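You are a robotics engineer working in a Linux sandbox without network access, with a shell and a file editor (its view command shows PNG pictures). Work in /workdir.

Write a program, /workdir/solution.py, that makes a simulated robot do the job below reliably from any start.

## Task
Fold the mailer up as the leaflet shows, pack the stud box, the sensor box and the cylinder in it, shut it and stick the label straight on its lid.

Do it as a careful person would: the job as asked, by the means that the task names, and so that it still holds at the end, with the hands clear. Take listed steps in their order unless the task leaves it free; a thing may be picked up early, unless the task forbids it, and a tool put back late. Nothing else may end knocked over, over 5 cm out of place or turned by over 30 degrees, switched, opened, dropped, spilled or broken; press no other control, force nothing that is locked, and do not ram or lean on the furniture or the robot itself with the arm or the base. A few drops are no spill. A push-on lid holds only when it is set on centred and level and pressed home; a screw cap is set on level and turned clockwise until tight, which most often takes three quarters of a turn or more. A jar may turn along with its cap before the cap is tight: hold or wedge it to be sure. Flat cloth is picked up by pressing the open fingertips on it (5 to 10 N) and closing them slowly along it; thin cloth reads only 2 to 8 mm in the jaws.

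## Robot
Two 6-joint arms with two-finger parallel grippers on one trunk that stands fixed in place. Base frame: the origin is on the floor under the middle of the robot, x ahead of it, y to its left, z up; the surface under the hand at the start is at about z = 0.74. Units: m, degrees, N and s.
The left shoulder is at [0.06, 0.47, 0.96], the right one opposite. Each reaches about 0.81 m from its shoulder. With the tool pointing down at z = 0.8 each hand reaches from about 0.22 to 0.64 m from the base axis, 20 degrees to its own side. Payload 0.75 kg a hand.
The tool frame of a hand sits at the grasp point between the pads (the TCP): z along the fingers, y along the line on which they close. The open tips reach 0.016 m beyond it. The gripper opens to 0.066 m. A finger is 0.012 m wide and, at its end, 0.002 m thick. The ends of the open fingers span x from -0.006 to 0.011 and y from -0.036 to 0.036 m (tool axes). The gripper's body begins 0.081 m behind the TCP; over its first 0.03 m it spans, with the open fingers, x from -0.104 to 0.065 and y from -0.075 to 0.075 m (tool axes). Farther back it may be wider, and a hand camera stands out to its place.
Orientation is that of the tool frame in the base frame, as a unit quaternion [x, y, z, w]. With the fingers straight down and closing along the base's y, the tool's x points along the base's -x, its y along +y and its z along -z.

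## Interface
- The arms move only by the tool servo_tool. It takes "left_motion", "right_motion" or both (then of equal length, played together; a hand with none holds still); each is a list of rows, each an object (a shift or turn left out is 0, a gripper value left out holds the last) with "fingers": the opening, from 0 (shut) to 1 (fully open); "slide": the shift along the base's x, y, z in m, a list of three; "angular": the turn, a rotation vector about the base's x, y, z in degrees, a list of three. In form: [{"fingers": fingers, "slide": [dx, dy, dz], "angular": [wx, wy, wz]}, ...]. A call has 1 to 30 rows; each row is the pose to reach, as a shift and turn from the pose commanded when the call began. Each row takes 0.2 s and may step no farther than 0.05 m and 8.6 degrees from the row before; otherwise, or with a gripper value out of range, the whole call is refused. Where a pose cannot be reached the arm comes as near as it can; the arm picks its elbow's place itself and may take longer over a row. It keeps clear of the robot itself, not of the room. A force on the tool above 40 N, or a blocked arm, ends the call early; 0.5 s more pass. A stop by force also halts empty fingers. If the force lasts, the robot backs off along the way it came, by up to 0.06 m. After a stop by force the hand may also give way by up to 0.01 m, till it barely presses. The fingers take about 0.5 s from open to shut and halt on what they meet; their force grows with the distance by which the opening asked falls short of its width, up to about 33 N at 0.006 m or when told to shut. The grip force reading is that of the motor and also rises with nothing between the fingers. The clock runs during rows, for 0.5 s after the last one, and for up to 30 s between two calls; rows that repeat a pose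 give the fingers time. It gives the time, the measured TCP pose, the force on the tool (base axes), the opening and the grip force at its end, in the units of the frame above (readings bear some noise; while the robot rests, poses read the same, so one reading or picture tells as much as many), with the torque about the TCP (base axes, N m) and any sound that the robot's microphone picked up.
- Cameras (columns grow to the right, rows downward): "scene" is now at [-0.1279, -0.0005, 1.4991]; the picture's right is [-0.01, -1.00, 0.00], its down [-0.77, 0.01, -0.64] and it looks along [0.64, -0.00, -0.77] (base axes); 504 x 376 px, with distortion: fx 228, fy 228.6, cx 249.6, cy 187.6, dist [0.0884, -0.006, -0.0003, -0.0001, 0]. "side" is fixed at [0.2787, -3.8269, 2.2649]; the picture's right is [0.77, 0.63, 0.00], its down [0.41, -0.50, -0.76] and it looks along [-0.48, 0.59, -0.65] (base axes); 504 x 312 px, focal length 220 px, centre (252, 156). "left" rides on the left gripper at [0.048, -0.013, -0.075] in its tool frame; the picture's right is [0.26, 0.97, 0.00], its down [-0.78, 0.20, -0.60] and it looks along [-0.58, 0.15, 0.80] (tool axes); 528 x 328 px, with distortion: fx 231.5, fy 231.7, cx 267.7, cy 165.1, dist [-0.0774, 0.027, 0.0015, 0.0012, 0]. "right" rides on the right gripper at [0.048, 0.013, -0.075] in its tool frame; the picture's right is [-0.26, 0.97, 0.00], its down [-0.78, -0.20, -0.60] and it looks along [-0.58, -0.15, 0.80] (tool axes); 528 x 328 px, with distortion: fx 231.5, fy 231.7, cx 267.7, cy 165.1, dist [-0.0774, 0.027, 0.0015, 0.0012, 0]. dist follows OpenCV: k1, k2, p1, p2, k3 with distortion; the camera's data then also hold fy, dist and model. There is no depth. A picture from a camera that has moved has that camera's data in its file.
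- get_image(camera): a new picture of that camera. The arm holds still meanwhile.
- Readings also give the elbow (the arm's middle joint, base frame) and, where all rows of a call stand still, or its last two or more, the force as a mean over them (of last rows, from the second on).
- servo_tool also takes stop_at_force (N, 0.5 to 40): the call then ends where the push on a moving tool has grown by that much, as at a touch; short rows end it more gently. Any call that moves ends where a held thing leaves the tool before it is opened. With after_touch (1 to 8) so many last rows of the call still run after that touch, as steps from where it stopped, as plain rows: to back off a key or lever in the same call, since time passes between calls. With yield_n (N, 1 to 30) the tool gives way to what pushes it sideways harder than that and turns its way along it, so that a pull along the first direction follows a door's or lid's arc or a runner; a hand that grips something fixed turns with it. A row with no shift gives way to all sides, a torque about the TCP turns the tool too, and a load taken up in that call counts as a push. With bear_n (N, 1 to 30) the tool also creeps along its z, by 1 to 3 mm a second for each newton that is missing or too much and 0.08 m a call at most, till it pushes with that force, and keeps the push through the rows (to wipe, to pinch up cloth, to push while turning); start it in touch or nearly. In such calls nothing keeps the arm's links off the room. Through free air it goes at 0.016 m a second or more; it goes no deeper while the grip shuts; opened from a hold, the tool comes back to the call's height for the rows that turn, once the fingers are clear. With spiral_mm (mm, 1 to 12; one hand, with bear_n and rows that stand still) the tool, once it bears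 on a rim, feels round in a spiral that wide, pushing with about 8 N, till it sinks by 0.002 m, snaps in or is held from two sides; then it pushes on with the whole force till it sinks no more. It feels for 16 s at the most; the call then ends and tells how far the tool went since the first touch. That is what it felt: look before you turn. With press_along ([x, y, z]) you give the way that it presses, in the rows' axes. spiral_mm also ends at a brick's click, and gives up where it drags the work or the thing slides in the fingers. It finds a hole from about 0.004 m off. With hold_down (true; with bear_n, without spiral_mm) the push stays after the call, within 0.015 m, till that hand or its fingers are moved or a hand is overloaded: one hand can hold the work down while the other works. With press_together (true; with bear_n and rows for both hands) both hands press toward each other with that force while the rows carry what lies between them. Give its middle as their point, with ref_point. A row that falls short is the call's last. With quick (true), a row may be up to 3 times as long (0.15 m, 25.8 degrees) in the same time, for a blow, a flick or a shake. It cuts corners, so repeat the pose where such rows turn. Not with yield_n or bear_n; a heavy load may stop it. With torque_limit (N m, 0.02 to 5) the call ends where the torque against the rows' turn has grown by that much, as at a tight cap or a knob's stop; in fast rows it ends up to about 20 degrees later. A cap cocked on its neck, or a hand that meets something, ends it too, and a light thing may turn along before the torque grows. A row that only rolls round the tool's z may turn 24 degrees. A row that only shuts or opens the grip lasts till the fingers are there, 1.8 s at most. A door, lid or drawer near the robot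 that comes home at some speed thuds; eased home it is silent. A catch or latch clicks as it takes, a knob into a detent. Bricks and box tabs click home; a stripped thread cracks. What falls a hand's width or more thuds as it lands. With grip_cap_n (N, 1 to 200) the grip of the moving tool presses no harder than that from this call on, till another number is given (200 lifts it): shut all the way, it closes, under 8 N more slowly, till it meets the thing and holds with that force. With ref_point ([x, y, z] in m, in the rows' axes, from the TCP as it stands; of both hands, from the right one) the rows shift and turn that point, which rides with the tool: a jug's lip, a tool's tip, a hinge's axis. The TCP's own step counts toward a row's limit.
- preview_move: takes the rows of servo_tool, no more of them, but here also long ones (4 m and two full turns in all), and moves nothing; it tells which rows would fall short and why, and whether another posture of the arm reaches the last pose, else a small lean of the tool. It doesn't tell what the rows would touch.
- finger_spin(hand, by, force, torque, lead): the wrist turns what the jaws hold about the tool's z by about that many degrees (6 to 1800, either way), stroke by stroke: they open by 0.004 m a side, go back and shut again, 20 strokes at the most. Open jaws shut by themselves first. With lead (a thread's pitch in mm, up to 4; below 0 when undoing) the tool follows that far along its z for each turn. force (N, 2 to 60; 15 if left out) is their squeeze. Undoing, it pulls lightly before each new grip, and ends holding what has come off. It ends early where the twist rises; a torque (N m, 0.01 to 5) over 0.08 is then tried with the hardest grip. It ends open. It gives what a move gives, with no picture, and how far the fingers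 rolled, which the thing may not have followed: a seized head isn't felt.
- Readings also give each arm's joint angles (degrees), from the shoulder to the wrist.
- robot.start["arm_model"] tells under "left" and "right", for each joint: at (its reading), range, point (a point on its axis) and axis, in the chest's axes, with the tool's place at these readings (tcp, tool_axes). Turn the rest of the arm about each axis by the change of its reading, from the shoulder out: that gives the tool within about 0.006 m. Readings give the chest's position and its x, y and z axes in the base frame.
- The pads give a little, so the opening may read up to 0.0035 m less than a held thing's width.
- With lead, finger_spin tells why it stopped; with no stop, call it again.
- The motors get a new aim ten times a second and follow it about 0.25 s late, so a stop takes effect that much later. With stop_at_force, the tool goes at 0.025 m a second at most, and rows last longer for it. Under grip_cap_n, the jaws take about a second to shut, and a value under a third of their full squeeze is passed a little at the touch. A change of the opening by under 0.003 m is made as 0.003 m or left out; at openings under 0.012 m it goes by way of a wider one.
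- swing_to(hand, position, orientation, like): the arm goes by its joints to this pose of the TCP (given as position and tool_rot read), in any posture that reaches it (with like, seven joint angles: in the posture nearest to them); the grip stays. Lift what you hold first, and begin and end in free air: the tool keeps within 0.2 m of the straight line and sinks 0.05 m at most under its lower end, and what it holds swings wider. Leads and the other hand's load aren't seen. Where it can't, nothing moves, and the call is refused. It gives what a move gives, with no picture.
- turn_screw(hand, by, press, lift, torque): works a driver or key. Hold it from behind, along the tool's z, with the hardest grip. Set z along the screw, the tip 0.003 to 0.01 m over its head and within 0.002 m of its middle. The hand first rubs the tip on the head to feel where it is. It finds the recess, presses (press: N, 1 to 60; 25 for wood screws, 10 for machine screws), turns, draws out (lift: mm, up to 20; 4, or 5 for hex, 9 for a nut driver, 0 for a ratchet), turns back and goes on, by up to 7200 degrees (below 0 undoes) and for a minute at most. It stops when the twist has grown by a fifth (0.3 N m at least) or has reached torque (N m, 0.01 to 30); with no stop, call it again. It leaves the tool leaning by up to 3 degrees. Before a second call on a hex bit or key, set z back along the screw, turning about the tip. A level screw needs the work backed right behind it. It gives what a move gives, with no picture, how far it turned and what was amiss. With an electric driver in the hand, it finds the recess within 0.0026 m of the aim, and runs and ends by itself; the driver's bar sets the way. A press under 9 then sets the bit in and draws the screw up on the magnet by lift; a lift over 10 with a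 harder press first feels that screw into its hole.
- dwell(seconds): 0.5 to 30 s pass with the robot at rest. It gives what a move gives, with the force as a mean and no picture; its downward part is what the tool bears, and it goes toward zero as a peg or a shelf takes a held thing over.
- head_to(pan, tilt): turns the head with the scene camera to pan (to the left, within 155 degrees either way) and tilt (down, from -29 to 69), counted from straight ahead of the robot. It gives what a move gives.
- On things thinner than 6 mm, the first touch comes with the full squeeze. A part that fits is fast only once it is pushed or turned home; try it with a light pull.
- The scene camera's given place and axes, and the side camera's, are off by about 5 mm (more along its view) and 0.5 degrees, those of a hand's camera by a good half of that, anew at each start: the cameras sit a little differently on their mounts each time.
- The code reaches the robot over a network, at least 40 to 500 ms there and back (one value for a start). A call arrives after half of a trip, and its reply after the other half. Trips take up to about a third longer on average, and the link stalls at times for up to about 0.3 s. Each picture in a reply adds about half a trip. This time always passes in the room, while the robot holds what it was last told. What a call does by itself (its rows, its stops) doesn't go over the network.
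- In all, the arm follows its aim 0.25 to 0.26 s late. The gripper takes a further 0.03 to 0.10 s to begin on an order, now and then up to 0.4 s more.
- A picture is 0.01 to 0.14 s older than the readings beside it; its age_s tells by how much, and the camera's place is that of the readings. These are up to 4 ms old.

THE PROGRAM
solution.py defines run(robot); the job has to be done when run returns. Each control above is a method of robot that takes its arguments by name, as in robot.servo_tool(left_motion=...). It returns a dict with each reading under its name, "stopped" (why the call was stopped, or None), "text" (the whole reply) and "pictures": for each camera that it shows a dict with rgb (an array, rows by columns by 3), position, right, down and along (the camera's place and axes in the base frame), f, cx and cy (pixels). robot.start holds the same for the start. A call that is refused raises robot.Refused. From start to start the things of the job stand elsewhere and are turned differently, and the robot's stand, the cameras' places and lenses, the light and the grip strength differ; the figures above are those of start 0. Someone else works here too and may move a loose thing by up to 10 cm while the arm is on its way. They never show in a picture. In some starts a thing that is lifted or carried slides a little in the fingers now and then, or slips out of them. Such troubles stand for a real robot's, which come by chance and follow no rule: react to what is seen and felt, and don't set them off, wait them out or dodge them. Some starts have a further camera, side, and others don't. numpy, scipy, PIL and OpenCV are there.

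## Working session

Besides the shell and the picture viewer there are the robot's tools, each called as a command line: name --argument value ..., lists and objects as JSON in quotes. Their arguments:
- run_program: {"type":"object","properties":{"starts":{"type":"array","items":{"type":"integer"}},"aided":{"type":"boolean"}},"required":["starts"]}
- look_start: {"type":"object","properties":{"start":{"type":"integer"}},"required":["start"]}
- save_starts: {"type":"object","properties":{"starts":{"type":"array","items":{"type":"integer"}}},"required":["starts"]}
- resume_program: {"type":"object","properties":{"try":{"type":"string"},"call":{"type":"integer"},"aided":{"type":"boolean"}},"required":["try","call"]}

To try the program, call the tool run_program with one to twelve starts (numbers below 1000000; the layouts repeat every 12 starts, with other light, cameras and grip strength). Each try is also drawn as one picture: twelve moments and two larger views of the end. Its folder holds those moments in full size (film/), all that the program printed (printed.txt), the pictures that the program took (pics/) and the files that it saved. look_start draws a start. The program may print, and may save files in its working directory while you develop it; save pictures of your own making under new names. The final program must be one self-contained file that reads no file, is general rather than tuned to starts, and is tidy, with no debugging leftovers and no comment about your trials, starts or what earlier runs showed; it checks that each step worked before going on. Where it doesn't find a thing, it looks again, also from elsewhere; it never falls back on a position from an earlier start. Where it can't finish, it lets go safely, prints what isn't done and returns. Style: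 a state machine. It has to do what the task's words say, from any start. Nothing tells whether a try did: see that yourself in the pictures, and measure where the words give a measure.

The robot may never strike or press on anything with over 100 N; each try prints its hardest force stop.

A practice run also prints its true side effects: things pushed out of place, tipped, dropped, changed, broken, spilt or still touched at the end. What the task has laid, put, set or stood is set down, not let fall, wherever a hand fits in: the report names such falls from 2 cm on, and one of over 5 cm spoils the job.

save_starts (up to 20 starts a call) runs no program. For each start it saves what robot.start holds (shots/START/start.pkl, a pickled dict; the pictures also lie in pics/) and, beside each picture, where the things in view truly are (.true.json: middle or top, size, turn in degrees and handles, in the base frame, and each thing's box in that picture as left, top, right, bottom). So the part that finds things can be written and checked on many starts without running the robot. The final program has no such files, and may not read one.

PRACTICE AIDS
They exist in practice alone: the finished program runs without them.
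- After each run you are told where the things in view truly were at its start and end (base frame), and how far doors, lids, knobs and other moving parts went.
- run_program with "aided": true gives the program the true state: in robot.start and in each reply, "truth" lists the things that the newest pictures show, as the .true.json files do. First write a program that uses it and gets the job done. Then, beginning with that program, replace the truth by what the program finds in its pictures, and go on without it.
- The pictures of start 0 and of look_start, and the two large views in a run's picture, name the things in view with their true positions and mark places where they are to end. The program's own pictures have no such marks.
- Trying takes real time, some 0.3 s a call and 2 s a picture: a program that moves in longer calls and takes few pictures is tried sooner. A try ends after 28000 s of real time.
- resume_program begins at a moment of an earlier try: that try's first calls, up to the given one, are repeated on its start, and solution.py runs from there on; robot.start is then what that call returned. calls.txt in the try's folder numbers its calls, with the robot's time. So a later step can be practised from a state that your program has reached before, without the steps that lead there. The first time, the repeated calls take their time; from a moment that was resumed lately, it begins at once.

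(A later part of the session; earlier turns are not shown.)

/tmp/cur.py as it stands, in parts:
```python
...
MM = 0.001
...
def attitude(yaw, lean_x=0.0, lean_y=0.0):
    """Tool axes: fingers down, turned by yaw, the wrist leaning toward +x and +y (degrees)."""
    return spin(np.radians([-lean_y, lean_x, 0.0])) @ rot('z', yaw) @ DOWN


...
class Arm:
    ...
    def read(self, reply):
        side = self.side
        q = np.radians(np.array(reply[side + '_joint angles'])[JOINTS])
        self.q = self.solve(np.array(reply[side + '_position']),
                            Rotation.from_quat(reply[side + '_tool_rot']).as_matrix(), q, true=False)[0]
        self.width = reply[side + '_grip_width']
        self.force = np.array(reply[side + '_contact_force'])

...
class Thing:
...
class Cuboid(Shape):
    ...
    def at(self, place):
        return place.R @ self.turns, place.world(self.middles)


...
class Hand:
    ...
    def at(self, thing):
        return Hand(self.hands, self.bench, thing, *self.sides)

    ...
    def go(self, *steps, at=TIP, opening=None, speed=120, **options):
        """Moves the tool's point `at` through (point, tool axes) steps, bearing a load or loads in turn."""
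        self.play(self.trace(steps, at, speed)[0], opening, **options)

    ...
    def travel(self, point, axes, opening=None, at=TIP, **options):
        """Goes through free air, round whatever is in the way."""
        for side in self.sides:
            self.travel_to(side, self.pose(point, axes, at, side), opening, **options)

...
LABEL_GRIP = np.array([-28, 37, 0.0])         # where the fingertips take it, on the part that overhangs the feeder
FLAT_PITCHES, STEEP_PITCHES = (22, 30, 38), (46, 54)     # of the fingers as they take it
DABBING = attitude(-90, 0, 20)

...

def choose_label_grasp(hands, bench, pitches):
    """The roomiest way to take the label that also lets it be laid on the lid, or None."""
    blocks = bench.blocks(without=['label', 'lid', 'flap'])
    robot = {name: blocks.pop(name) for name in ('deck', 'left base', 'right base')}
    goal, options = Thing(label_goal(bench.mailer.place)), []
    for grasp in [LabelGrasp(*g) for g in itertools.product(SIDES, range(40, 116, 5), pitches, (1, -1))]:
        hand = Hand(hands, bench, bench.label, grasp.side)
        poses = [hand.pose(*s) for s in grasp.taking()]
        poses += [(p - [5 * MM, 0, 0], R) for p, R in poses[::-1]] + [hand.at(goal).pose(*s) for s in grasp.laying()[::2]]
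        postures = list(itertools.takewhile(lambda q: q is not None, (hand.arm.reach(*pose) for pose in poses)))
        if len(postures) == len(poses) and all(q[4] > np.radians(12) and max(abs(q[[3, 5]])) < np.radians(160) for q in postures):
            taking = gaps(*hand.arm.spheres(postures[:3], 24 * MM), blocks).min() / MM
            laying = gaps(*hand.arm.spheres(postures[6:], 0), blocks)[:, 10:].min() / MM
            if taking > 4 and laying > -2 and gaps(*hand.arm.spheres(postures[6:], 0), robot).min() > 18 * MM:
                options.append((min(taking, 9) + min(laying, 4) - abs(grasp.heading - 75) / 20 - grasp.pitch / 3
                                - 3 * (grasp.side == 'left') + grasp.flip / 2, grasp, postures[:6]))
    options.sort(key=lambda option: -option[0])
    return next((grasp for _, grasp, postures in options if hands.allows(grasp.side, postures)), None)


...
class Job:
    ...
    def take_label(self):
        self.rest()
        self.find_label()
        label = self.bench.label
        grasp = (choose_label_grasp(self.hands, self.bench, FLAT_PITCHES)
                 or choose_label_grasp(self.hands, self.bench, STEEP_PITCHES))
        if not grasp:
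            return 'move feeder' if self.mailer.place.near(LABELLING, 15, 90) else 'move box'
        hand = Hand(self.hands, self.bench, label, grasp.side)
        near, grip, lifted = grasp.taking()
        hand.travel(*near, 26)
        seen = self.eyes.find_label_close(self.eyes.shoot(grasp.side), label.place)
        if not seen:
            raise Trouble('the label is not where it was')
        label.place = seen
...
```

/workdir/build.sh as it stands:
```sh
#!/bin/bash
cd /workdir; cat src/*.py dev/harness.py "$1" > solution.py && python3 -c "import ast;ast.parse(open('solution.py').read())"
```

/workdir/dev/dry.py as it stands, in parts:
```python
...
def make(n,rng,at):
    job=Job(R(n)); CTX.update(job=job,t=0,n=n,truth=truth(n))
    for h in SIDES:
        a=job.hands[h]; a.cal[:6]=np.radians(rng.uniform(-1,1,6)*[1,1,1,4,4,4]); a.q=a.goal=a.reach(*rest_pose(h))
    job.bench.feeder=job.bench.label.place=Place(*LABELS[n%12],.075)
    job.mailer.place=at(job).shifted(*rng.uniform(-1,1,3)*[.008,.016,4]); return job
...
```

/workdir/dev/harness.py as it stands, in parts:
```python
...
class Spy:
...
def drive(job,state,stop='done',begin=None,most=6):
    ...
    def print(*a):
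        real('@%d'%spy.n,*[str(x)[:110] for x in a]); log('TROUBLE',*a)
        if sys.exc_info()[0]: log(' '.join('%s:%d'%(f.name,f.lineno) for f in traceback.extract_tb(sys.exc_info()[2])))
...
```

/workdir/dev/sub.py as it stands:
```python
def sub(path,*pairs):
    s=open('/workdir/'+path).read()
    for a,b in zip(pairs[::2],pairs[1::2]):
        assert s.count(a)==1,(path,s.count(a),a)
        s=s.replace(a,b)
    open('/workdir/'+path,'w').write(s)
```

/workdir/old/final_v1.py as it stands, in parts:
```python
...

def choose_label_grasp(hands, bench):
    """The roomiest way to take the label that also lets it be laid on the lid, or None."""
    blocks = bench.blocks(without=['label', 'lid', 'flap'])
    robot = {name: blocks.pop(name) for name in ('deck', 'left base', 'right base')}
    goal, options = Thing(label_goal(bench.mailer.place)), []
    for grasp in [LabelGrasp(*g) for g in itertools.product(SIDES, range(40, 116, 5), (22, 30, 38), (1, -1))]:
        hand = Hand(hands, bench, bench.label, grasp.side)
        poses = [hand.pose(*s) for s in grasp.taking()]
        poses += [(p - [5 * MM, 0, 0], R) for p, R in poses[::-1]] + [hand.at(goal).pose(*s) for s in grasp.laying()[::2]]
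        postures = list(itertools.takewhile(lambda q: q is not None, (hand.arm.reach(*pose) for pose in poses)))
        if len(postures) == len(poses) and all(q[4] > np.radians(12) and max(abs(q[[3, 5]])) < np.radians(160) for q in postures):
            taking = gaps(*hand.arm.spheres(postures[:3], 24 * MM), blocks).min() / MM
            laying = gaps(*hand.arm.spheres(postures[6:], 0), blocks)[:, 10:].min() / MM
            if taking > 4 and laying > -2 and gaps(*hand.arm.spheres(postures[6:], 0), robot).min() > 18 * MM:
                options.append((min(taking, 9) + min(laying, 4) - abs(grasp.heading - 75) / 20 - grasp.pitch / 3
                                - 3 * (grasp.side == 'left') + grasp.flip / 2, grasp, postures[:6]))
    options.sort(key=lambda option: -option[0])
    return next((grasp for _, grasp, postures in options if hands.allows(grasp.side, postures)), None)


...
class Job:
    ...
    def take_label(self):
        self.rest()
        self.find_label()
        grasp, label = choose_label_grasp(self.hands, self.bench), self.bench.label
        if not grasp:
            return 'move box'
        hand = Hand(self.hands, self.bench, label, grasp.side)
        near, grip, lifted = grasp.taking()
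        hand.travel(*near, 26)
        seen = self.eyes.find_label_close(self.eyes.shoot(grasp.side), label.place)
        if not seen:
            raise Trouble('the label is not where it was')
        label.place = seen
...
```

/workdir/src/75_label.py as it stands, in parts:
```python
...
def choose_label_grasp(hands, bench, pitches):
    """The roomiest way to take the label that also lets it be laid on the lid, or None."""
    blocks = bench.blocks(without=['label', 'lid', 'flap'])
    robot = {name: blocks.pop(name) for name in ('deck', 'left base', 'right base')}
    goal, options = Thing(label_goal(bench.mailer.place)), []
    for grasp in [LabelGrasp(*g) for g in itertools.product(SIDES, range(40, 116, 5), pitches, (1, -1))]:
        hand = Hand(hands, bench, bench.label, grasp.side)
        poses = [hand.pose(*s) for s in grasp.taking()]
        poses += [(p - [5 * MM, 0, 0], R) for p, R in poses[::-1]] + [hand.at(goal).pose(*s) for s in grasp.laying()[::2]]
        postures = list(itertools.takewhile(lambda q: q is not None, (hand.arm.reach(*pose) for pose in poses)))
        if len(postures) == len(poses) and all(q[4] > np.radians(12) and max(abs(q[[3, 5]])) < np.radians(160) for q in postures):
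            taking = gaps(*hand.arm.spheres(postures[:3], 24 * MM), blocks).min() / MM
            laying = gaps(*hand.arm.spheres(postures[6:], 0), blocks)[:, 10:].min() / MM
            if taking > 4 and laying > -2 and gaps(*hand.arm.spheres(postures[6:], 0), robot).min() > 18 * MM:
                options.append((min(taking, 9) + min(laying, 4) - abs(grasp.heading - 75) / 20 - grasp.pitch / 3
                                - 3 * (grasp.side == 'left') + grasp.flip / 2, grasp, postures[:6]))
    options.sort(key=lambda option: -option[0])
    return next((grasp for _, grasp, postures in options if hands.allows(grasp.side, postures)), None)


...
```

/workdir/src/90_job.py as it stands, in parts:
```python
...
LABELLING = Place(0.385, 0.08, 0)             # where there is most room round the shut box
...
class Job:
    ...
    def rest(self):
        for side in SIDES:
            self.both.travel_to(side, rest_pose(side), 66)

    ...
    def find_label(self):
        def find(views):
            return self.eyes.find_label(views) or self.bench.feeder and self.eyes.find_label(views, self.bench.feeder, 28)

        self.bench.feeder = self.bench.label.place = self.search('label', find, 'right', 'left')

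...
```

```bash
cd /workdir && python3 - <<'E'
exec(open('dev/sub.py').read())
sub('src/75_label.py',
"FLAT_PITCHES, STEEP_PITCHES = (22, 30, 38), (46, 54)     # of the fingers as they take it\n","",
"def choose_label_grasp(hands, bench, pitches):","def choose_label_grasp(hands, bench):",
"range(40, 116, 5), pitches, (1, -1))","range(40, 116, 5), (22, 30, 38), (1, -1))")
sub('src/90_job.py',
"""        label = self.bench.label
        grasp = (choose_label_grasp(self.hands, self.bench, FLAT_PITCHES)
                 or choose_label_grasp(self.hands, self.bench, STEEP_PITCHES))
""","""        grasp, label = choose_label_grasp(self.hands, self.bench), self.bench.label
""")
E
cat src/*.py > /tmp/cur.py && diff old/final_v1.py /tmp/cur.py; grep -n "take label\|TROUBLE\|approached\|label" runs/102_start163/log.txt | head -40
```

```text
1583,1585c1583,1587
<     q = hand.arm.reach(*hand.at(Thing(spot)).pose([x, 0, GRIP_HEIGHT], axes))
<     return (q is not None and abs(q[5] - hand.arm.goal[5]) < 2 and distance_to_items(hand.bench, name, spot) > 35
<             and gaps(*hand.arm.spheres(q, 66 * MM), hand.bench.blocks([name, 'bench', *PANELS])).min() > 8 * MM)
---
>     p, R = hand.at(Thing(spot)).pose([x, 0, GRIP_HEIGHT], axes)
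>     postures = [hand.arm.reach(p - back * R[:, 2], R) for back in (0, 85 * MM)]
>     return (all(q is not None and abs(q[5] - hand.arm.goal[5]) < 2 for q in postures)
>             and distance_to_items(hand.bench, name, spot) > 35
>             and gaps(*hand.arm.spheres(postures, 66 * MM), hand.bench.blocks([name, 'bench', *PANELS])).min() > 8 * MM)
1779a1782,1790
> def nudge_feeder(hand):
>     """Pushes the feeder's rear end a little toward the middle of the bench, which turns its label away from the robot's deck."""
>     axes = attitude(-90, 0, 20)
>     hand.travel([85, 82, 30], axes, 0)
>     hand.go(([85, 78, -25], axes))
>     hand.go(([85, 16, -25], axes), speed=25, stop_at_force=25)
>     hand.go(([85, 40, -25], axes), ([85, 55, 40], axes))
> 
> 
2318a2330,2336
>     def move_feeder(self):
>         """Makes room at a feeder that stands close to the robot; only once, so that it stays near its place."""
>         if self.visits['move feeder'] > 1:
>             raise Trouble('the label is out of reach')
>         nudge_feeder(self.right.at(Thing(self.bench.feeder)))
>         return 'take label'
> 
2324c2342
<             return 'move box'
---
>             return 'move feeder' if self.mailer.place.near(LABELLING, 15, 90) else 'move box'
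4:  label 3 ['scene'] (0.3349, -0.2735, 8.1) true(-7,-7,-0,a-0.1,t0) 75
20:  label 29 ['scene'] (0.3281, -0.2841, 7.3) true(3,1,-0,a0.7,t0) 75
27:  label 36 ['scene'] (0.3327, -0.2986, -5.2) true(3,1,-0,a0.2,t0) 75
28:TROUBLE (0.3327, -0.2986, -5.2)
35:  label 43 ['scene'] (0.3343, -0.3150, -17.5) true(3,3,-0,a0.5,t0) 75
36:TROUBLE (0.3343, -0.3150, -17.5)
37:=== take label call 43 t=106
40:  label 46 ['scene'] (0.3343, -0.3149, -17.4) true(3,3,-0,a0.4,t0) 75
43:  label 52 ['right'] (0.3312, -0.3200, -18.5) true(4,9,-1,a1.5,t0) 76
44:   [53] right hand out of reach, approached as far as the arm can: row 1 (row 1: the arm would meet the robot's body; short by 0.004 m and 0.0 degrees)
45:53 step.take_label !r:deck -20 !r:right base -39 m(-65,-20,1,a-18,t0)  | l(-114,351,241)e(1,1,1)f(-0,-1,0)w66 r(-105,-455,87)e(-0,0,-0)f(2,-2,3)w26
46:TROUBLE @53 take label: a move was cut short (out of reach)
47:step:2473 take_label:2353 go:1148 play:1138 played:2616 play:326 send:364
48:TROUBLE take label: a move was cut short (out of reach)
49:step:2473 take_label:2353 go:1148 play:1138 played:2616 play:326 send:364
53:   [57] right hand out of reach, approached as far as the arm can: row 1 (row 1: the arm would meet the robot's body; short by 0.006 m and 1.0 degrees)
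56:   [59] right hand out of reach, approached as far as the arm can: row 3 (row 3: the arm would meet the robot's body; short by 0.024 m and 0.0 degrees)
61:=== take label call 64 t=142
64:  label 67 ['scene'] (0.3343, -0.3150, -17.4) true(3,3,-0,a0.4,t0) 75
75:=== take label call 81 t=184
78:  label 84 ['scene'] (0.3343, -0.3150, -17.4) true(3,3,-0,a0.4,t0) 75
89:=== take label call 98 t=220
92:  label 101 ['scene'] (0.3343, -0.3150, -17.4) true(3,3,-0,a0.4,t0) 75
103:=== take label call 115 t=255
106:  label 118 ['scene'] (0.3343, -0.3150, -17.4) true(3,3,-0,a0.4,t0) 75
117:=== take label call 131 t=287
120:  label 136 ['scene'] (0.3343, -0.3150, -17.4) true(3,3,-0,a0.4,t0) 75
131:=== take label call 148 t=320
134:  label 151 ['scene'] (0.3343, -0.3150, -17.5) true(3,3,-0,a0.5,t0) 75
145:=== take label call 165 t=352
148:  label 168 ['scene'] (0.3344, -0.3150, -17.4) true(3,3,-0,a0.4,t0) 75
159:=== take label call 181 t=386
162:  label 184 ['scene'] (0.3343, -0.3150, -17.4) true(3,3,-0,a0.4,t0) 75
173:=== take label call 196 t=419
176:  label 199 ['scene'] (0.3343, -0.3150, -17.4) true(3,3,-0,a0.4,t0) 75
187:=== take label call 211 t=452
190:  label 214 ['scene'] (0.3343, -0.3150, -17.4) true(3,3,-0,a0.4,t0) 75
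201:=== take label call 226 t=485
204:  label 229 ['scene'] (0.3344, -0.3150, -17.4) true(3,3,-0,a0.4,t0) 75
215:=== take label call 241 t=519
```

```bash
cd /workdir && cat src/27_bench.py src/50_hand.py
```

```text
# ---------------------------------------------------------------- what stands on the bench, and ways round it

ITEMS = {'stud box': (85, 50, 18), 'sensor box': (95, 40, 16), 'cylinder': (80, 32, 16)}     # sizes in mm
LABEL = (76, 100)                             # along and across the feeder
FEEDER_HEIGHT = 75
FEEDER = ((-14.3, 103.7), (-60, 60), (-FEEDER_HEIGHT, 0))     # its extent from the middle of the label that it offers
SURROUNDINGS = {'deck': ((-300, 160), (-900, 900), (0, 185)), 'bench': ((-300, 1200), (-900, 900), (-300, 0)),
                'left base': ((0, 180), (380, 560), (0, 170)), 'right base': ((0, 180), (-560, -380), (0, 170)),
                'wall': ((0, 1200), (635, 900), (0, 900)), 'leaflet': ((675, 1200), (-500, 150), (0, 280)),
                'leaflet foot': ((620, 1200), (-500, 150), (0, 12)), 'clutter': ((370, 1200), (-900, -505), (0, 60))}


def stances(name):
    """The length, width and height of an item that lies flat, and of one that stands on its edge."""
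    length, width, height = ITEMS[name]
    return (length, width, height), (length, height, width)


class Thing:
    def __init__(self, place=None):
        self.place = place


def block(place, extent, R=np.eye(3), t=np.zeros(3)):
    """The middle, axes and half sizes of a block, from its extent in a frame on a thing."""
    low, high = np.array(extent, float).T
    return place.world(R @ (low + high) / 2 + t), place.R @ R, (high - low) / 2 * MM


class Bench:
    """Where the things are believed to be."""

    def __init__(self):
        self.mailer, self.label = Thing(), Thing()
        self.items = {name: Thing() for name in ITEMS}
        self.feeder = None
        self.folds = {name: 0.0 for name in PANELS}
        self.locked = set()                   # folds that cannot change any more

    def blocks(self, without=()):
        blocks = {name: block(Place(0, 0, 0), extent) for name, extent in SURROUNDINGS.items()}
        if self.feeder:
            blocks['feeder'] = block(self.feeder, FEEDER)
        if self.label.place:
            blocks['label'] = block(self.label.place, ((-38, 38), (-50, 50), (-1, 1)))
        for name, (length, width, height) in ITEMS.items():
            if self.items[name].place:
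                blocks[name] = block(self.items[name].place, ((-length / 2, length / 2), (-width / 2, width / 2), (0, height)))
        if self.mailer.place:
            for name, frame in panel_frames(self.folds).items():
                outline = np.array(PANELS[name][3])
                blocks[name] = block(self.mailer.place, [*zip(outline.min(0), outline.max(0)), (0, CARD)], *frame)
        return {name: b for name, b in blocks.items() if name not in without}


def gaps(middles, radii, blocks):
    """The gaps between spheres and blocks, with the blocks along the last axis."""
    centres, axes, halves = map(np.array, zip(*blocks.values()))
    beyond = np.abs(np.einsum('...bi,bij->...bj', middles[..., None, :] - centres, axes)) - halves
    return np.linalg.norm(np.maximum(beyond, 0), axis=-1) + np.minimum(beyond.max(-1), 0) - radii[:, None]


class Router:
    """Finds ways for one arm through free air."""

    def __init__(self, hands, side, blocks, opening):
        self.arm, self.blocks, self.opening = hands[side], blocks, opening
        other = hands['left' if side == 'right' else 'right']
        self.other = other.spheres(other.q, other.width)

    def room(self, postures):
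        """For each posture the least gap to each block, and last to the other arm."""
        middles, radii = self.arm.spheres(postures, self.opening)
        apart = np.linalg.norm(middles[:, :, None] - self.other[0][0], axis=-1) - radii[:, None] - self.other[1]
        return np.c_[gaps(middles, radii, self.blocks).min(1), apart.min((1, 2)) - 5 * MM]

    @staticmethod
    def leg(a, b):
        n = int(max(np.abs(b - a) / np.radians([3.5, 3.5, 5, 7, 7, 8]))) + 1
        return a + (b - a) * (np.arange(1, n + 1) / n)[:, None]

    def detours(self, q):
        """Postures near q with the hand drawn back, raised or moved to its own side."""
        p, R = self.arm.pose(q)
        found = [q]
        for back, up, out in itertools.product((0, 0.06), (0, 0.06, 0.14), (0, 0.07, 0.15)):
            if back or up or out:
                via, fine = self.arm.solve(p - back * R[:, 2] + [0, out * SIGN[self.arm.side], up], R, q)
                found += [via] * fine
        return found

    def route(self, start, goal, margin=20 * MM):
        """Rows of motor angles from one posture to another; near the ends, what room they have will do."""
        ends = self.room([start, goal])
        anchors = self.arm.spheres([start, goal], self.opening)[0]

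        def free(a, b):
            rows = np.vstack([self.leg(a, (a + b) / 2), self.leg((a + b) / 2, b)])
            away = np.linalg.norm(self.arm.spheres(rows, self.opening)[0][:, None] - anchors, axis=-1).max(-1)
            need = np.minimum((ends + 0.12 * away[..., None]).min(1) - 3 * MM, margin)
            return bool(np.all(self.room(rows) >= need))

        if free(start, goal):
            return list(self.leg(start, goal))
        firsts = [q for q in self.detours(start) if free(start, q)]
        lasts = [q for q in self.detours(goal) if free(q, goal)]
        rest = self.arm.reach(*rest_pose(self.arm.side))
        ways = [(start, a, b, goal) for a in firsts for b in lasts] + [(start, a, rest, b, goal) for a in firsts for b in lasts]
        for way in sorted(ways, key=lambda w: np.abs(np.diff(w, axis=0) * [2, 2, 2, 1, 1, 0.5]).max(1).sum()):
            if all(free(a, b) for a, b in zip(way[1:-2], way[2:-1])):
                return [q for a, b in zip(way, way[1:]) if a is not b for q in self.leg(a, b)]
        raise Trouble('the %s hand finds no free way' % self.arm.side)


def rest_pose(side):
    R = attitude(-20 * SIGN[side])
    return np.array([0.27, 0.43 * SIGN[side], 0.98]) - R @ TIP, R


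# ---------------------------------------------------------------- hands at a thing

NO_LOAD = np.zeros(3)
OUTWARD = np.array([0.0, 1.0])
MIRROR = {side: np.diag([1.0, SIGN[side], 1.0]) for side in SIDES}


def pad(axes, toward, opening):
    """The tip of the pad, in the tool frame, of the finger that lies toward a direction."""
    return TIP + [0, np.sign(axes[:, 1] @ np.r_[toward, 0][:3]) * opening * MM / 2, 0]


class Hand:
    """One hand, or both alike, moved in the frame of a thing: in mm, mirrored so that Y points to the hand's side."""

    def __init__(self, hands, bench, thing, *sides):
        self.hands, self.bench, self.thing, self.sides = hands, bench, thing, sides
        self.side, self.arm = sides[0], hands[sides[0]]

    def at(self, thing):
        return Hand(self.hands, self.bench, thing, *self.sides)

    def pose(self, point, axes, at=TIP, side=None):
        m = MIRROR[side or self.side]
        return self.thing.place.pose(m @ point, m @ axes @ m, m @ at)

    def where(self, at=TIP):
        m = MIRROR[self.side]
        return m @ self.thing.place.local(self.arm.tip(m @ at))

    def axes(self):
        m = MIRROR[self.side]
        return m @ self.thing.place.R.T @ self.arm.pose(self.arm.goal)[1] @ m

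    def opening(self):
        return min(self.hands[side].width for side in self.sides) / MM

    def lag(self):
        """How far (mm) the fingertips are from where they are meant to be."""
        return np.linalg.norm(self.arm.miss()) / MM

    def play(self, plans, openings=None, load=None, **options):
        fingers = None if openings is None else dict.fromkeys(plans, np.asarray(openings) * MM)
        loads = None if load is None else {s: np.asarray(load, float) @ MIRROR[s] @ self.thing.place.R.T for s in plans}
        self.hands.play(plans, fingers, loads, **options)

    def stay(self, rows, **options):
        self.play({side: [self.hands[side].goal] * rows for side in self.sides}, **options)

    def trace(self, steps, at, speed):
        return self.hands.trace({s: [self.pose(step[0], step[1], at, s) for step in steps] for s in self.sides}, speed * MM)

    def go(self, *steps, at=TIP, opening=None, speed=120, **options):
        """Moves the tool's point `at` through (point, tool axes) steps, bearing a load or loads in turn."""
        self.play(self.trace(steps, at, speed)[0], opening, **options)

    def sweep(self, *steps, speed=60, **options):
        """Moves through (point, tool axes, opening) steps, with the fingers keeping pace."""
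        plans, counts = self.trace(steps, TIP, speed)
        openings = np.interp(np.arange(1, sum(counts) + 1), np.cumsum([0] + counts), [self.opening()] + [s[2] for s in steps])
        self.play(plans, openings, **options)

    def shift(self, *shifts, opening=None, speed=120, **options):
        """Moves through shifts from where the hand is meant to be, without turning."""
        paths = {}
        for side in self.sides:
            p, R = self.hands[side].pose(self.hands[side].goal)
            paths[side] = [(p + self.thing.place.R @ MIRROR[side] @ shift * MM, R) for shift in shifts]
        self.play(self.hands.trace(paths, speed * MM)[0], opening, **options)

    def back_off(self, distance, **options):
        self.shift(-distance * self.axes()[:, 2], **options)

    def travel(self, point, axes, opening=None, at=TIP, **options):
        """Goes through free air, round whatever is in the way."""
        for side in self.sides:
            self.travel_to(side, self.pose(point, axes, at, side), opening, **options)

    def travel_to(self, side, pose, opening=None, **options):
        arm = self.hands[side]
        goal = arm.stretch(pose[0] + pose[1] @ TIP, pose[1], arm.natural(*pose))
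        router = Router(self.hands, side, self.bench.blocks(), max(arm.width, (opening or 0) * MM))
        self.play({side: router.route(arm.goal, goal)}, opening, **options)
        if np.linalg.norm(arm.miss()) > 7 * MM:
            self.hands.settle([side], 3 * MM)

    def grip(self, opening, cap=200, rows=0):
        """Sets the opening: at once, or little by little over so many rows."""
        self.stay(max(rows, 3), openings=np.linspace(self.opening(), opening, rows + 1)[1:] if rows else opening, grip_cap_n=cap)

    def settle(self):
        self.hands.settle(self.sides)

    def press(self, load):
        """From a pose that just touches: bears on the work with a force, without sliding."""
        self.stay(3, load=load)

    def relax(self):
        """Takes the load off where the hand is."""
        self.play({side: [self.hands[side].q.copy()] for side in self.sides}, load=NO_LOAD)

    def pin(self, x, y, axes, opening, load=(0, 0, -10)):
        """Pins the card to the bench with the fingertips."""
        self.go(([x, y, 30], axes), ([x, y, 12], axes), opening=opening)
        self.settle()
        self.go(([x, y, CARD + 1], axes), speed=30)
        self.press(load)

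    def drag(self, way):
        """Draws what the fingertips press on along the bench, and lets go."""
        self.shift(way, speed=40, load=[3.5 * unit(way) + [0, 0, -7]] * 6)
        self.let_go([0, 0, 50])

    def let_go(self, *shifts):
        self.relax()
        self.shift([0, 0, 8], *shifts)

    def lift_edge(self, edge, outward, axes, opening, steps, loads):
        """Slides a fingertip along the bench against an edge of the card, and carries that edge through the steps.

        The pull of the bench is eased off slowly, so that the finger is hard against the edge before it rises.
        Gives the shift by which the edge lay from where it was expected."""
        edge, out, at = np.r_[edge, 0], np.r_[outward, 0], pad(axes, outward, opening)
        self.travel(edge + 6 * out + [0, 0, 50], axes, opening, at)
        self.go((edge + 6 * out + [0, 0, 9], axes), at=at)
        self.settle()
        self.go((edge + 6 * out, axes), at=at, speed=20, load=[NO_LOAD, [0, 0, -3]])
        self.go((edge - out, axes), at=at, speed=12, load=[*loads[0][:2], -3])
        self.go(steps[0], at=at, load=loads[0], stride=1.2 * MM)
        found = out * np.clip((self.where(at) - steps[0][0]) @ out, -4, 4)
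        self.go(*[(point + found, axes) for point, axes in steps[1:]], at=at, speed=50, load=loads[1:])
        return found
```

```bash
cd /workdir && python3 - <<'E'
exec(open('dev/sub.py').read())
sub('src/75_label.py',
'''def choose_label_grasp(hands, bench):
    """The roomiest way to take the label that also lets it be laid on the lid, or None."""''',
'''def choose_label_grasp(hands, bench, error):
    """The roomiest way to take the label, were it off by an error (mm), that also lets it be laid on the lid; or None."""''',
"poses += [(p - [5 * MM, 0, 0], R) for p, R in poses[::-1]]","poses += [(p + np.array(error) * MM, R) for p, R in poses[::-1]]")
sub('src/90_job.py',
"""        grasp, label = choose_label_grasp(self.hands, self.bench), self.bench.label
""","""        wary = self.troubles['take label'] and not self.visits['move feeder']
        grasp, label = choose_label_grasp(self.hands, self.bench, [-10, -8, 0] if wary else [-5, 0, 0]), self.bench.label
""")
E
cat > dev/e41.py <<'E'
def run(robot):
    job,state=make(robot)
    drive(job,state,stop='make room')
    f=job.bench.feeder
    pushes=1 if f.angle<-5 else 2 if f.y<-.31 or f.x>.31 else 3
    for i in range(pushes):
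        hand=job.right.at(Thing(job.bench.feeder)); axes=attitude(-90,0,-20)
        hand.travel([85,-82,30],axes,0); hand.go(([85,-78,-25],axes)); hand.go(([85,-16,-25],axes),speed=25,stop_at_force=25); hand.go(([85,-40,-25],axes),([85,-55,40],axes))
        job.rest(); job.find_label()
    print('before',job.bench.feeder)
    job.mailer.place=LABELLING; job.look_anew=lambda:None
    drive(job,'take label',stop='lay label',most=3)
    g=job.grasp
    print('after',job.bench.feeder,dict(job.visits),g and vars(g))
E
grep -n "choose_label_grasp" dev/*.py | head; ./build.sh dev/e41.py; timeout 500 python3 dev/dry.py all 0 1 4 7 9 11
```

```text
dev/e32.py:3:    grasp=choose_label_grasp(job.hands,job.bench); label=job.bench.label; job.mailer.place=real
0 26 t=869
1 27 t=880
4 25 t=849
7 25 t=848
9 25 t=850
11 27 t=883
   step.take_label right right base n=8 min -10
   pack.set_aside left left base n=1 min -1
```

run_program --starts '[163,167]' --aided true

```text
start 163: the program ran to its end; ended at 106 s after 46 calls; force stops 0; side effects: none; picture: runs/103_start163/film.png
truly, at the start (base frame, m): mailer middle [0.318, 0.062, 0.741], turned -108.0 degrees; stud box middle [0.356, 0.418, 0.749], turned 167.0 degrees; mailer inside top [0.322, 0.06, 0.743], turned -108.0 degrees; sensor box middle [0.47, 0.433, 0.748], turned -75.0 degrees; cylinder middle [0.462, 0.315, 0.748], turned 156.0 degrees; label middle [0.329, -0.281, 0.815], turned -82.0 degrees; mailer right outer wall middle [0.279, -0.062, 0.741], turned to -0.0 degrees (shut 90.0, open 0.0); mailer front wall middle [0.234, 0.088, 0.741], turned to 0.0 degrees (shut 90.0, open 0.0); mailer back wall middle [0.402, 0.035, 0.741], turned to -0.0 degrees (shut 90.0, open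 0.0); mailer right wall top middle [0.268, -0.096, 0.741], turned to 0.0 degrees (shut 90.0, open 0.0); mailer right back ear middle [0.364, -0.079, 0.741], turned to 0.0 degrees (shut 90.0, open 0.0); mailer right inner wall middle [0.258, -0.128, 0.741], turned to 0.0 degrees (shut 90.0, open 0.0); mailer left outer wall middle [0.357, 0.185, 0.741], turned to -0.0 degrees (shut 90.0, open 0.0); mailer lid middle [0.484, 0.009, 0.741], turned to -0.0 degrees (shut 90.0, open 0.0); mailer right lid wing middle [0.451, -0.096, 0.741], turned to 0.0 degrees (shut 90.0, open 0.0); mailer left front ear middle [0.272, 0.202, 0.741], turned to -0.0 degrees (shut 90.0, open 0.0)
truly, at the end (base frame, m): mailer middle [0.318, 0.062, 0.741], turned -108.0 degrees; stud box middle [0.356, 0.418, 0.749], turned 167.0 degrees; mailer inside top [0.322, 0.06, 0.743], turned -108.0 degrees; sensor box middle [0.47, 0.433, 0.748], turned -75.0 degrees; cylinder middle [0.462, 0.315, 0.748], turned 156.0 degrees; label middle [0.336, -0.312, 0.815], turned -107.0 degrees; label feeder middle [0.379, -0.324, 0.777], turned -107.0 degrees; mailer left inner wall middle [0.378, 0.251, 0.741], turned to 0.0 degrees (shut 90.0, open 0.0); mailer left front ear middle [0.272, 0.202, 0.741], turned to -0.0 degrees (shut 90.0, open 0.0); mailer left wall top middle [0.368, 0.219, 0.741], turned to 0.0 degrees (shut 90.0, open 0.0); orange sensor plug middle [0.532, -0.523, 0.765], turned -90.0 degrees; mailer left outer wall middle [0.357, 0.185, 0.741], turned to -0.0 degrees (shut 90.0, open 0.0); orange sensor plug middle [0.532, -0.577, 0.765], turned -90.0 degrees; mailer right inner wall middle [0.258, -0.128, 0.741], turned to 0.0 degrees (shut 90.0, open 0.0); mailer right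 wall top middle [0.268, -0.096, 0.741], turned to 0.0 degrees (shut 90.0, open 0.0); mailer left back ear middle [0.437, 0.15, 0.741], turned to 0.0 degrees (shut 90.0, open 0.0)
truly, parts that move: mailer right outer wall turns from 90 (shut) to 0 (open) degrees: -0 at the start, -0 to -0 on the way, -0 at the end; mailer front wall turns from 90 (shut) to 0 (open) degrees: 0 at the start, 0 to 0 on the way, 0 at the end; mailer back wall turns from 90 (shut) to 0 (open) degrees: -0 at the start, -0 to -0 on the way, -0 at the end; mailer right wall top turns from 90 (shut) to 0 (open) degrees: 0 at the start, 0 to 0 on the way, 0 at the end; mailer right back ear turns from 90 (shut) to 0 (open) degrees: 0 at the start, 0 to 0 on the way, 0 at the end; mailer right inner wall turns from 90 (shut) to 0 (open) degrees: 0 at the start, 0 to 0 on the way, 0 at the end; mailer left outer wall turns from 90 (shut) to 0 (open) degrees: -0 at the start, -0 to -0 on the way, -0 at the end; mailer lid turns from 90 (shut) to 0 (open) degrees: -0 at the start, -0 to -0 on the way, -0 at the end
survey@0 make room@29 t=50 real=65
@43 before (0.3343, -0.3155, -17.0)
@46 FAIL@43 AttributeError("Can't get local object 'run.<locals>.<lambda>'") t=102 real=3
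@46 @46 after (0.3343, -0.3155, -17.0) {'survey': 1} None

start 167: the program crashed; ended at 91 s after 39 calls; force stops 0; side effects: none; picture: runs/103_start167/film.png
truly, at the start (base frame, m): mailer middle [0.307, 0.045, 0.741], turned -88.0 degrees; stud box middle [0.276, 0.355, 0.749], turned -68.0 degrees; mailer inside top [0.311, 0.045, 0.743], turned -88.0 degrees; sensor box middle [0.373, 0.356, 0.748], turned -68.0 degrees; cylinder middle [0.478, 0.301, 0.748], turned -88.0 degrees; label middle [0.282, -0.276, 0.815], turned -82.0 degrees; mailer back wall middle [0.396, 0.047, 0.741], turned to -0.0 degrees (shut 90.0, open 0.0); mailer right back ear middle [0.397, -0.073, 0.741], turned to 0.0 degrees (shut 90.0, open 0.0); mailer right outer wall middle [0.311, -0.085, 0.741], turned to -0.0 degrees (shut 90.0, open 0.0); mailer right wall top middle [0.312, -0.12, 0.741], turned to 0.0 degrees (shut 90.0, open 0.0); mailer lid middle [0.482, 0.05, 0.741], turned to -0.0 degrees (shut 90.0, open 0.0); mailer front wall middle [0.22, 0.042, 0.741], turned to 0.0 degrees (shut 90.0, open 0.0); mailer right lid wing middle [0.485, -0.061, 0.741], turned to 0.0 degrees (shut 90.0, open 0.0); mailer right front ear middle [0.224, -0.078, 0.741], turned to -0.0 degrees (shut 90.0, open 0.0); mailer right inner wall middle [0.313, -0.154, 0.741], turned to 0.0 degrees (shut 90.0, open 0.0); mailer left back ear middle [0.391, 0.167, 0.741], turned to 0.0 degrees (shut 90.0, open 0.0)
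truly, at the end (base frame, m): mailer middle [0.307, 0.045, 0.741], turned -88.0 degrees; stud box middle [0.276, 0.355, 0.749], turned -68.0 degrees; mailer inside top [0.311, 0.045, 0.743], turned -88.0 degrees; sensor box middle [0.373, 0.356, 0.748], turned -68.0 degrees; cylinder middle [0.478, 0.301, 0.748], turned -88.0 degrees; label middle [0.289, -0.3, 0.815], turned -96.0 degrees; label feeder middle [0.333, -0.305, 0.777], turned -96.0 degrees; mailer right inner wall middle [0.313, -0.154, 0.741], turned to 0.0 degrees (shut 90.0, open 0.0); mailer right wall top middle [0.312, -0.12, 0.741], turned to 0.0 degrees (shut 90.0, open 0.0); mailer right outer wall middle [0.311, -0.085, 0.741], turned to -0.0 degrees (shut 90.0, open 0.0); mailer right back ear middle [0.397, -0.073, 0.741], turned to 0.0 degrees (shut 90.0, open 0.0); mailer right lid wing middle [0.485, -0.061, 0.741], turned to 0.0 degrees (shut 90.0, open 0.0); mailer right front ear middle [0.224, -0.078, 0.741], turned to -0.0 degrees (shut 90.0, open 0.0); mailer back wall middle [0.396, 0.047, 0.741], turned to -0.0 degrees (shut 90.0, open 0.0); mailer lid middle [0.482, 0.05, 0.741], turned to -0.0 degrees (shut 90.0, open 0.0); mailer left inner wall middle [0.302, 0.244, 0.741], turned to 0.0 degrees (shut 90.0, open 0.0)
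truly, parts that move: mailer back wall turns from 90 (shut) to 0 (open) degrees: -0 at the start, -0 to -0 on the way, -0 at the end; mailer right back ear turns from 90 (shut) to 0 (open) degrees: 0 at the start, 0 to 0 on the way, 0 at the end; mailer right outer wall turns from 90 (shut) to 0 (open) degrees: -0 at the start, -0 to -0 on the way, -0 at the end; mailer right wall top turns from 90 (shut) to 0 (open) degrees: 0 at the start, 0 to 0 on the way, 0 at the end; mailer lid turns from 90 (shut) to 0 (open) degrees: -0 at the start, -0 to -0 on the way, -0 at the end; mailer front wall turns from 90 (shut) to 0 (open) degrees: 0 at the start, 0 to 0 on the way, 0 at the end; mailer right lid wing turns from 90 (shut) to 0 (open) degrees: 0 at the start, 0 to 0 on the way, 0 at the end; mailer right front ear turns from 90 (shut) to 0 (open) degrees: -0 at the start, -0 to -0 on the way, -0 at the end
survey@0 make room@29 t=49 real=64
Traceback (most recent call last):
  File "solution.py", line 2644, in run
    hand.travel([85,-82,30],axes,0); hand.go(([85,-78,-25],axes)); hand.go(([85,-16,-25],axes),speed=25,stop_at_force=25); hand.go(([85,-40,-25],axes),([85,-55,40],axes))
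                                                                   ~~~~~~~^^^^^^^^^^^^^^^^^^^^^^^^^^^^^^^^^^^^^^^^^^^^^^^
  File "solution.py", line 1148, in go
    self.play(self.trace(steps, at, speed)[0], opening, **options)
    ~~~~~~~~~^^^^^^^^^^^^^^^^^^^^^^^^^^^^^^^^^^^^^^^^^^^^^^^^^^^^^
  File "solution.py", line 1138, in play
    self.hands.play(plans, fingers, loads, **options)
    ~~~~~~~~~~~~~~~^^^^^^^^^^^^^^^^^^^^^^^^^^^^^^^^^^
  File "solution.py", line 2614, in played
    try: play(self,plans,*a,**k)
         ~~~~^^^^^^^^^^^^^^^^^^^
  File "solution.py", line 326, in play
    aims = aims[self.send(aims, **options):]
                ~~~~~~~~~^^^^^^^^^^^^^^^^^
  File "solution.py", line 364, in send
    raise Trouble('a move was cut short (%s)' % stopped)
<run_path>.Trouble: a move was cut short (stopped in row 9 (right hand): the force on the tool changed by as much as was asked; the commanded pose now lies on the row's line, as far along as the tool got)
```

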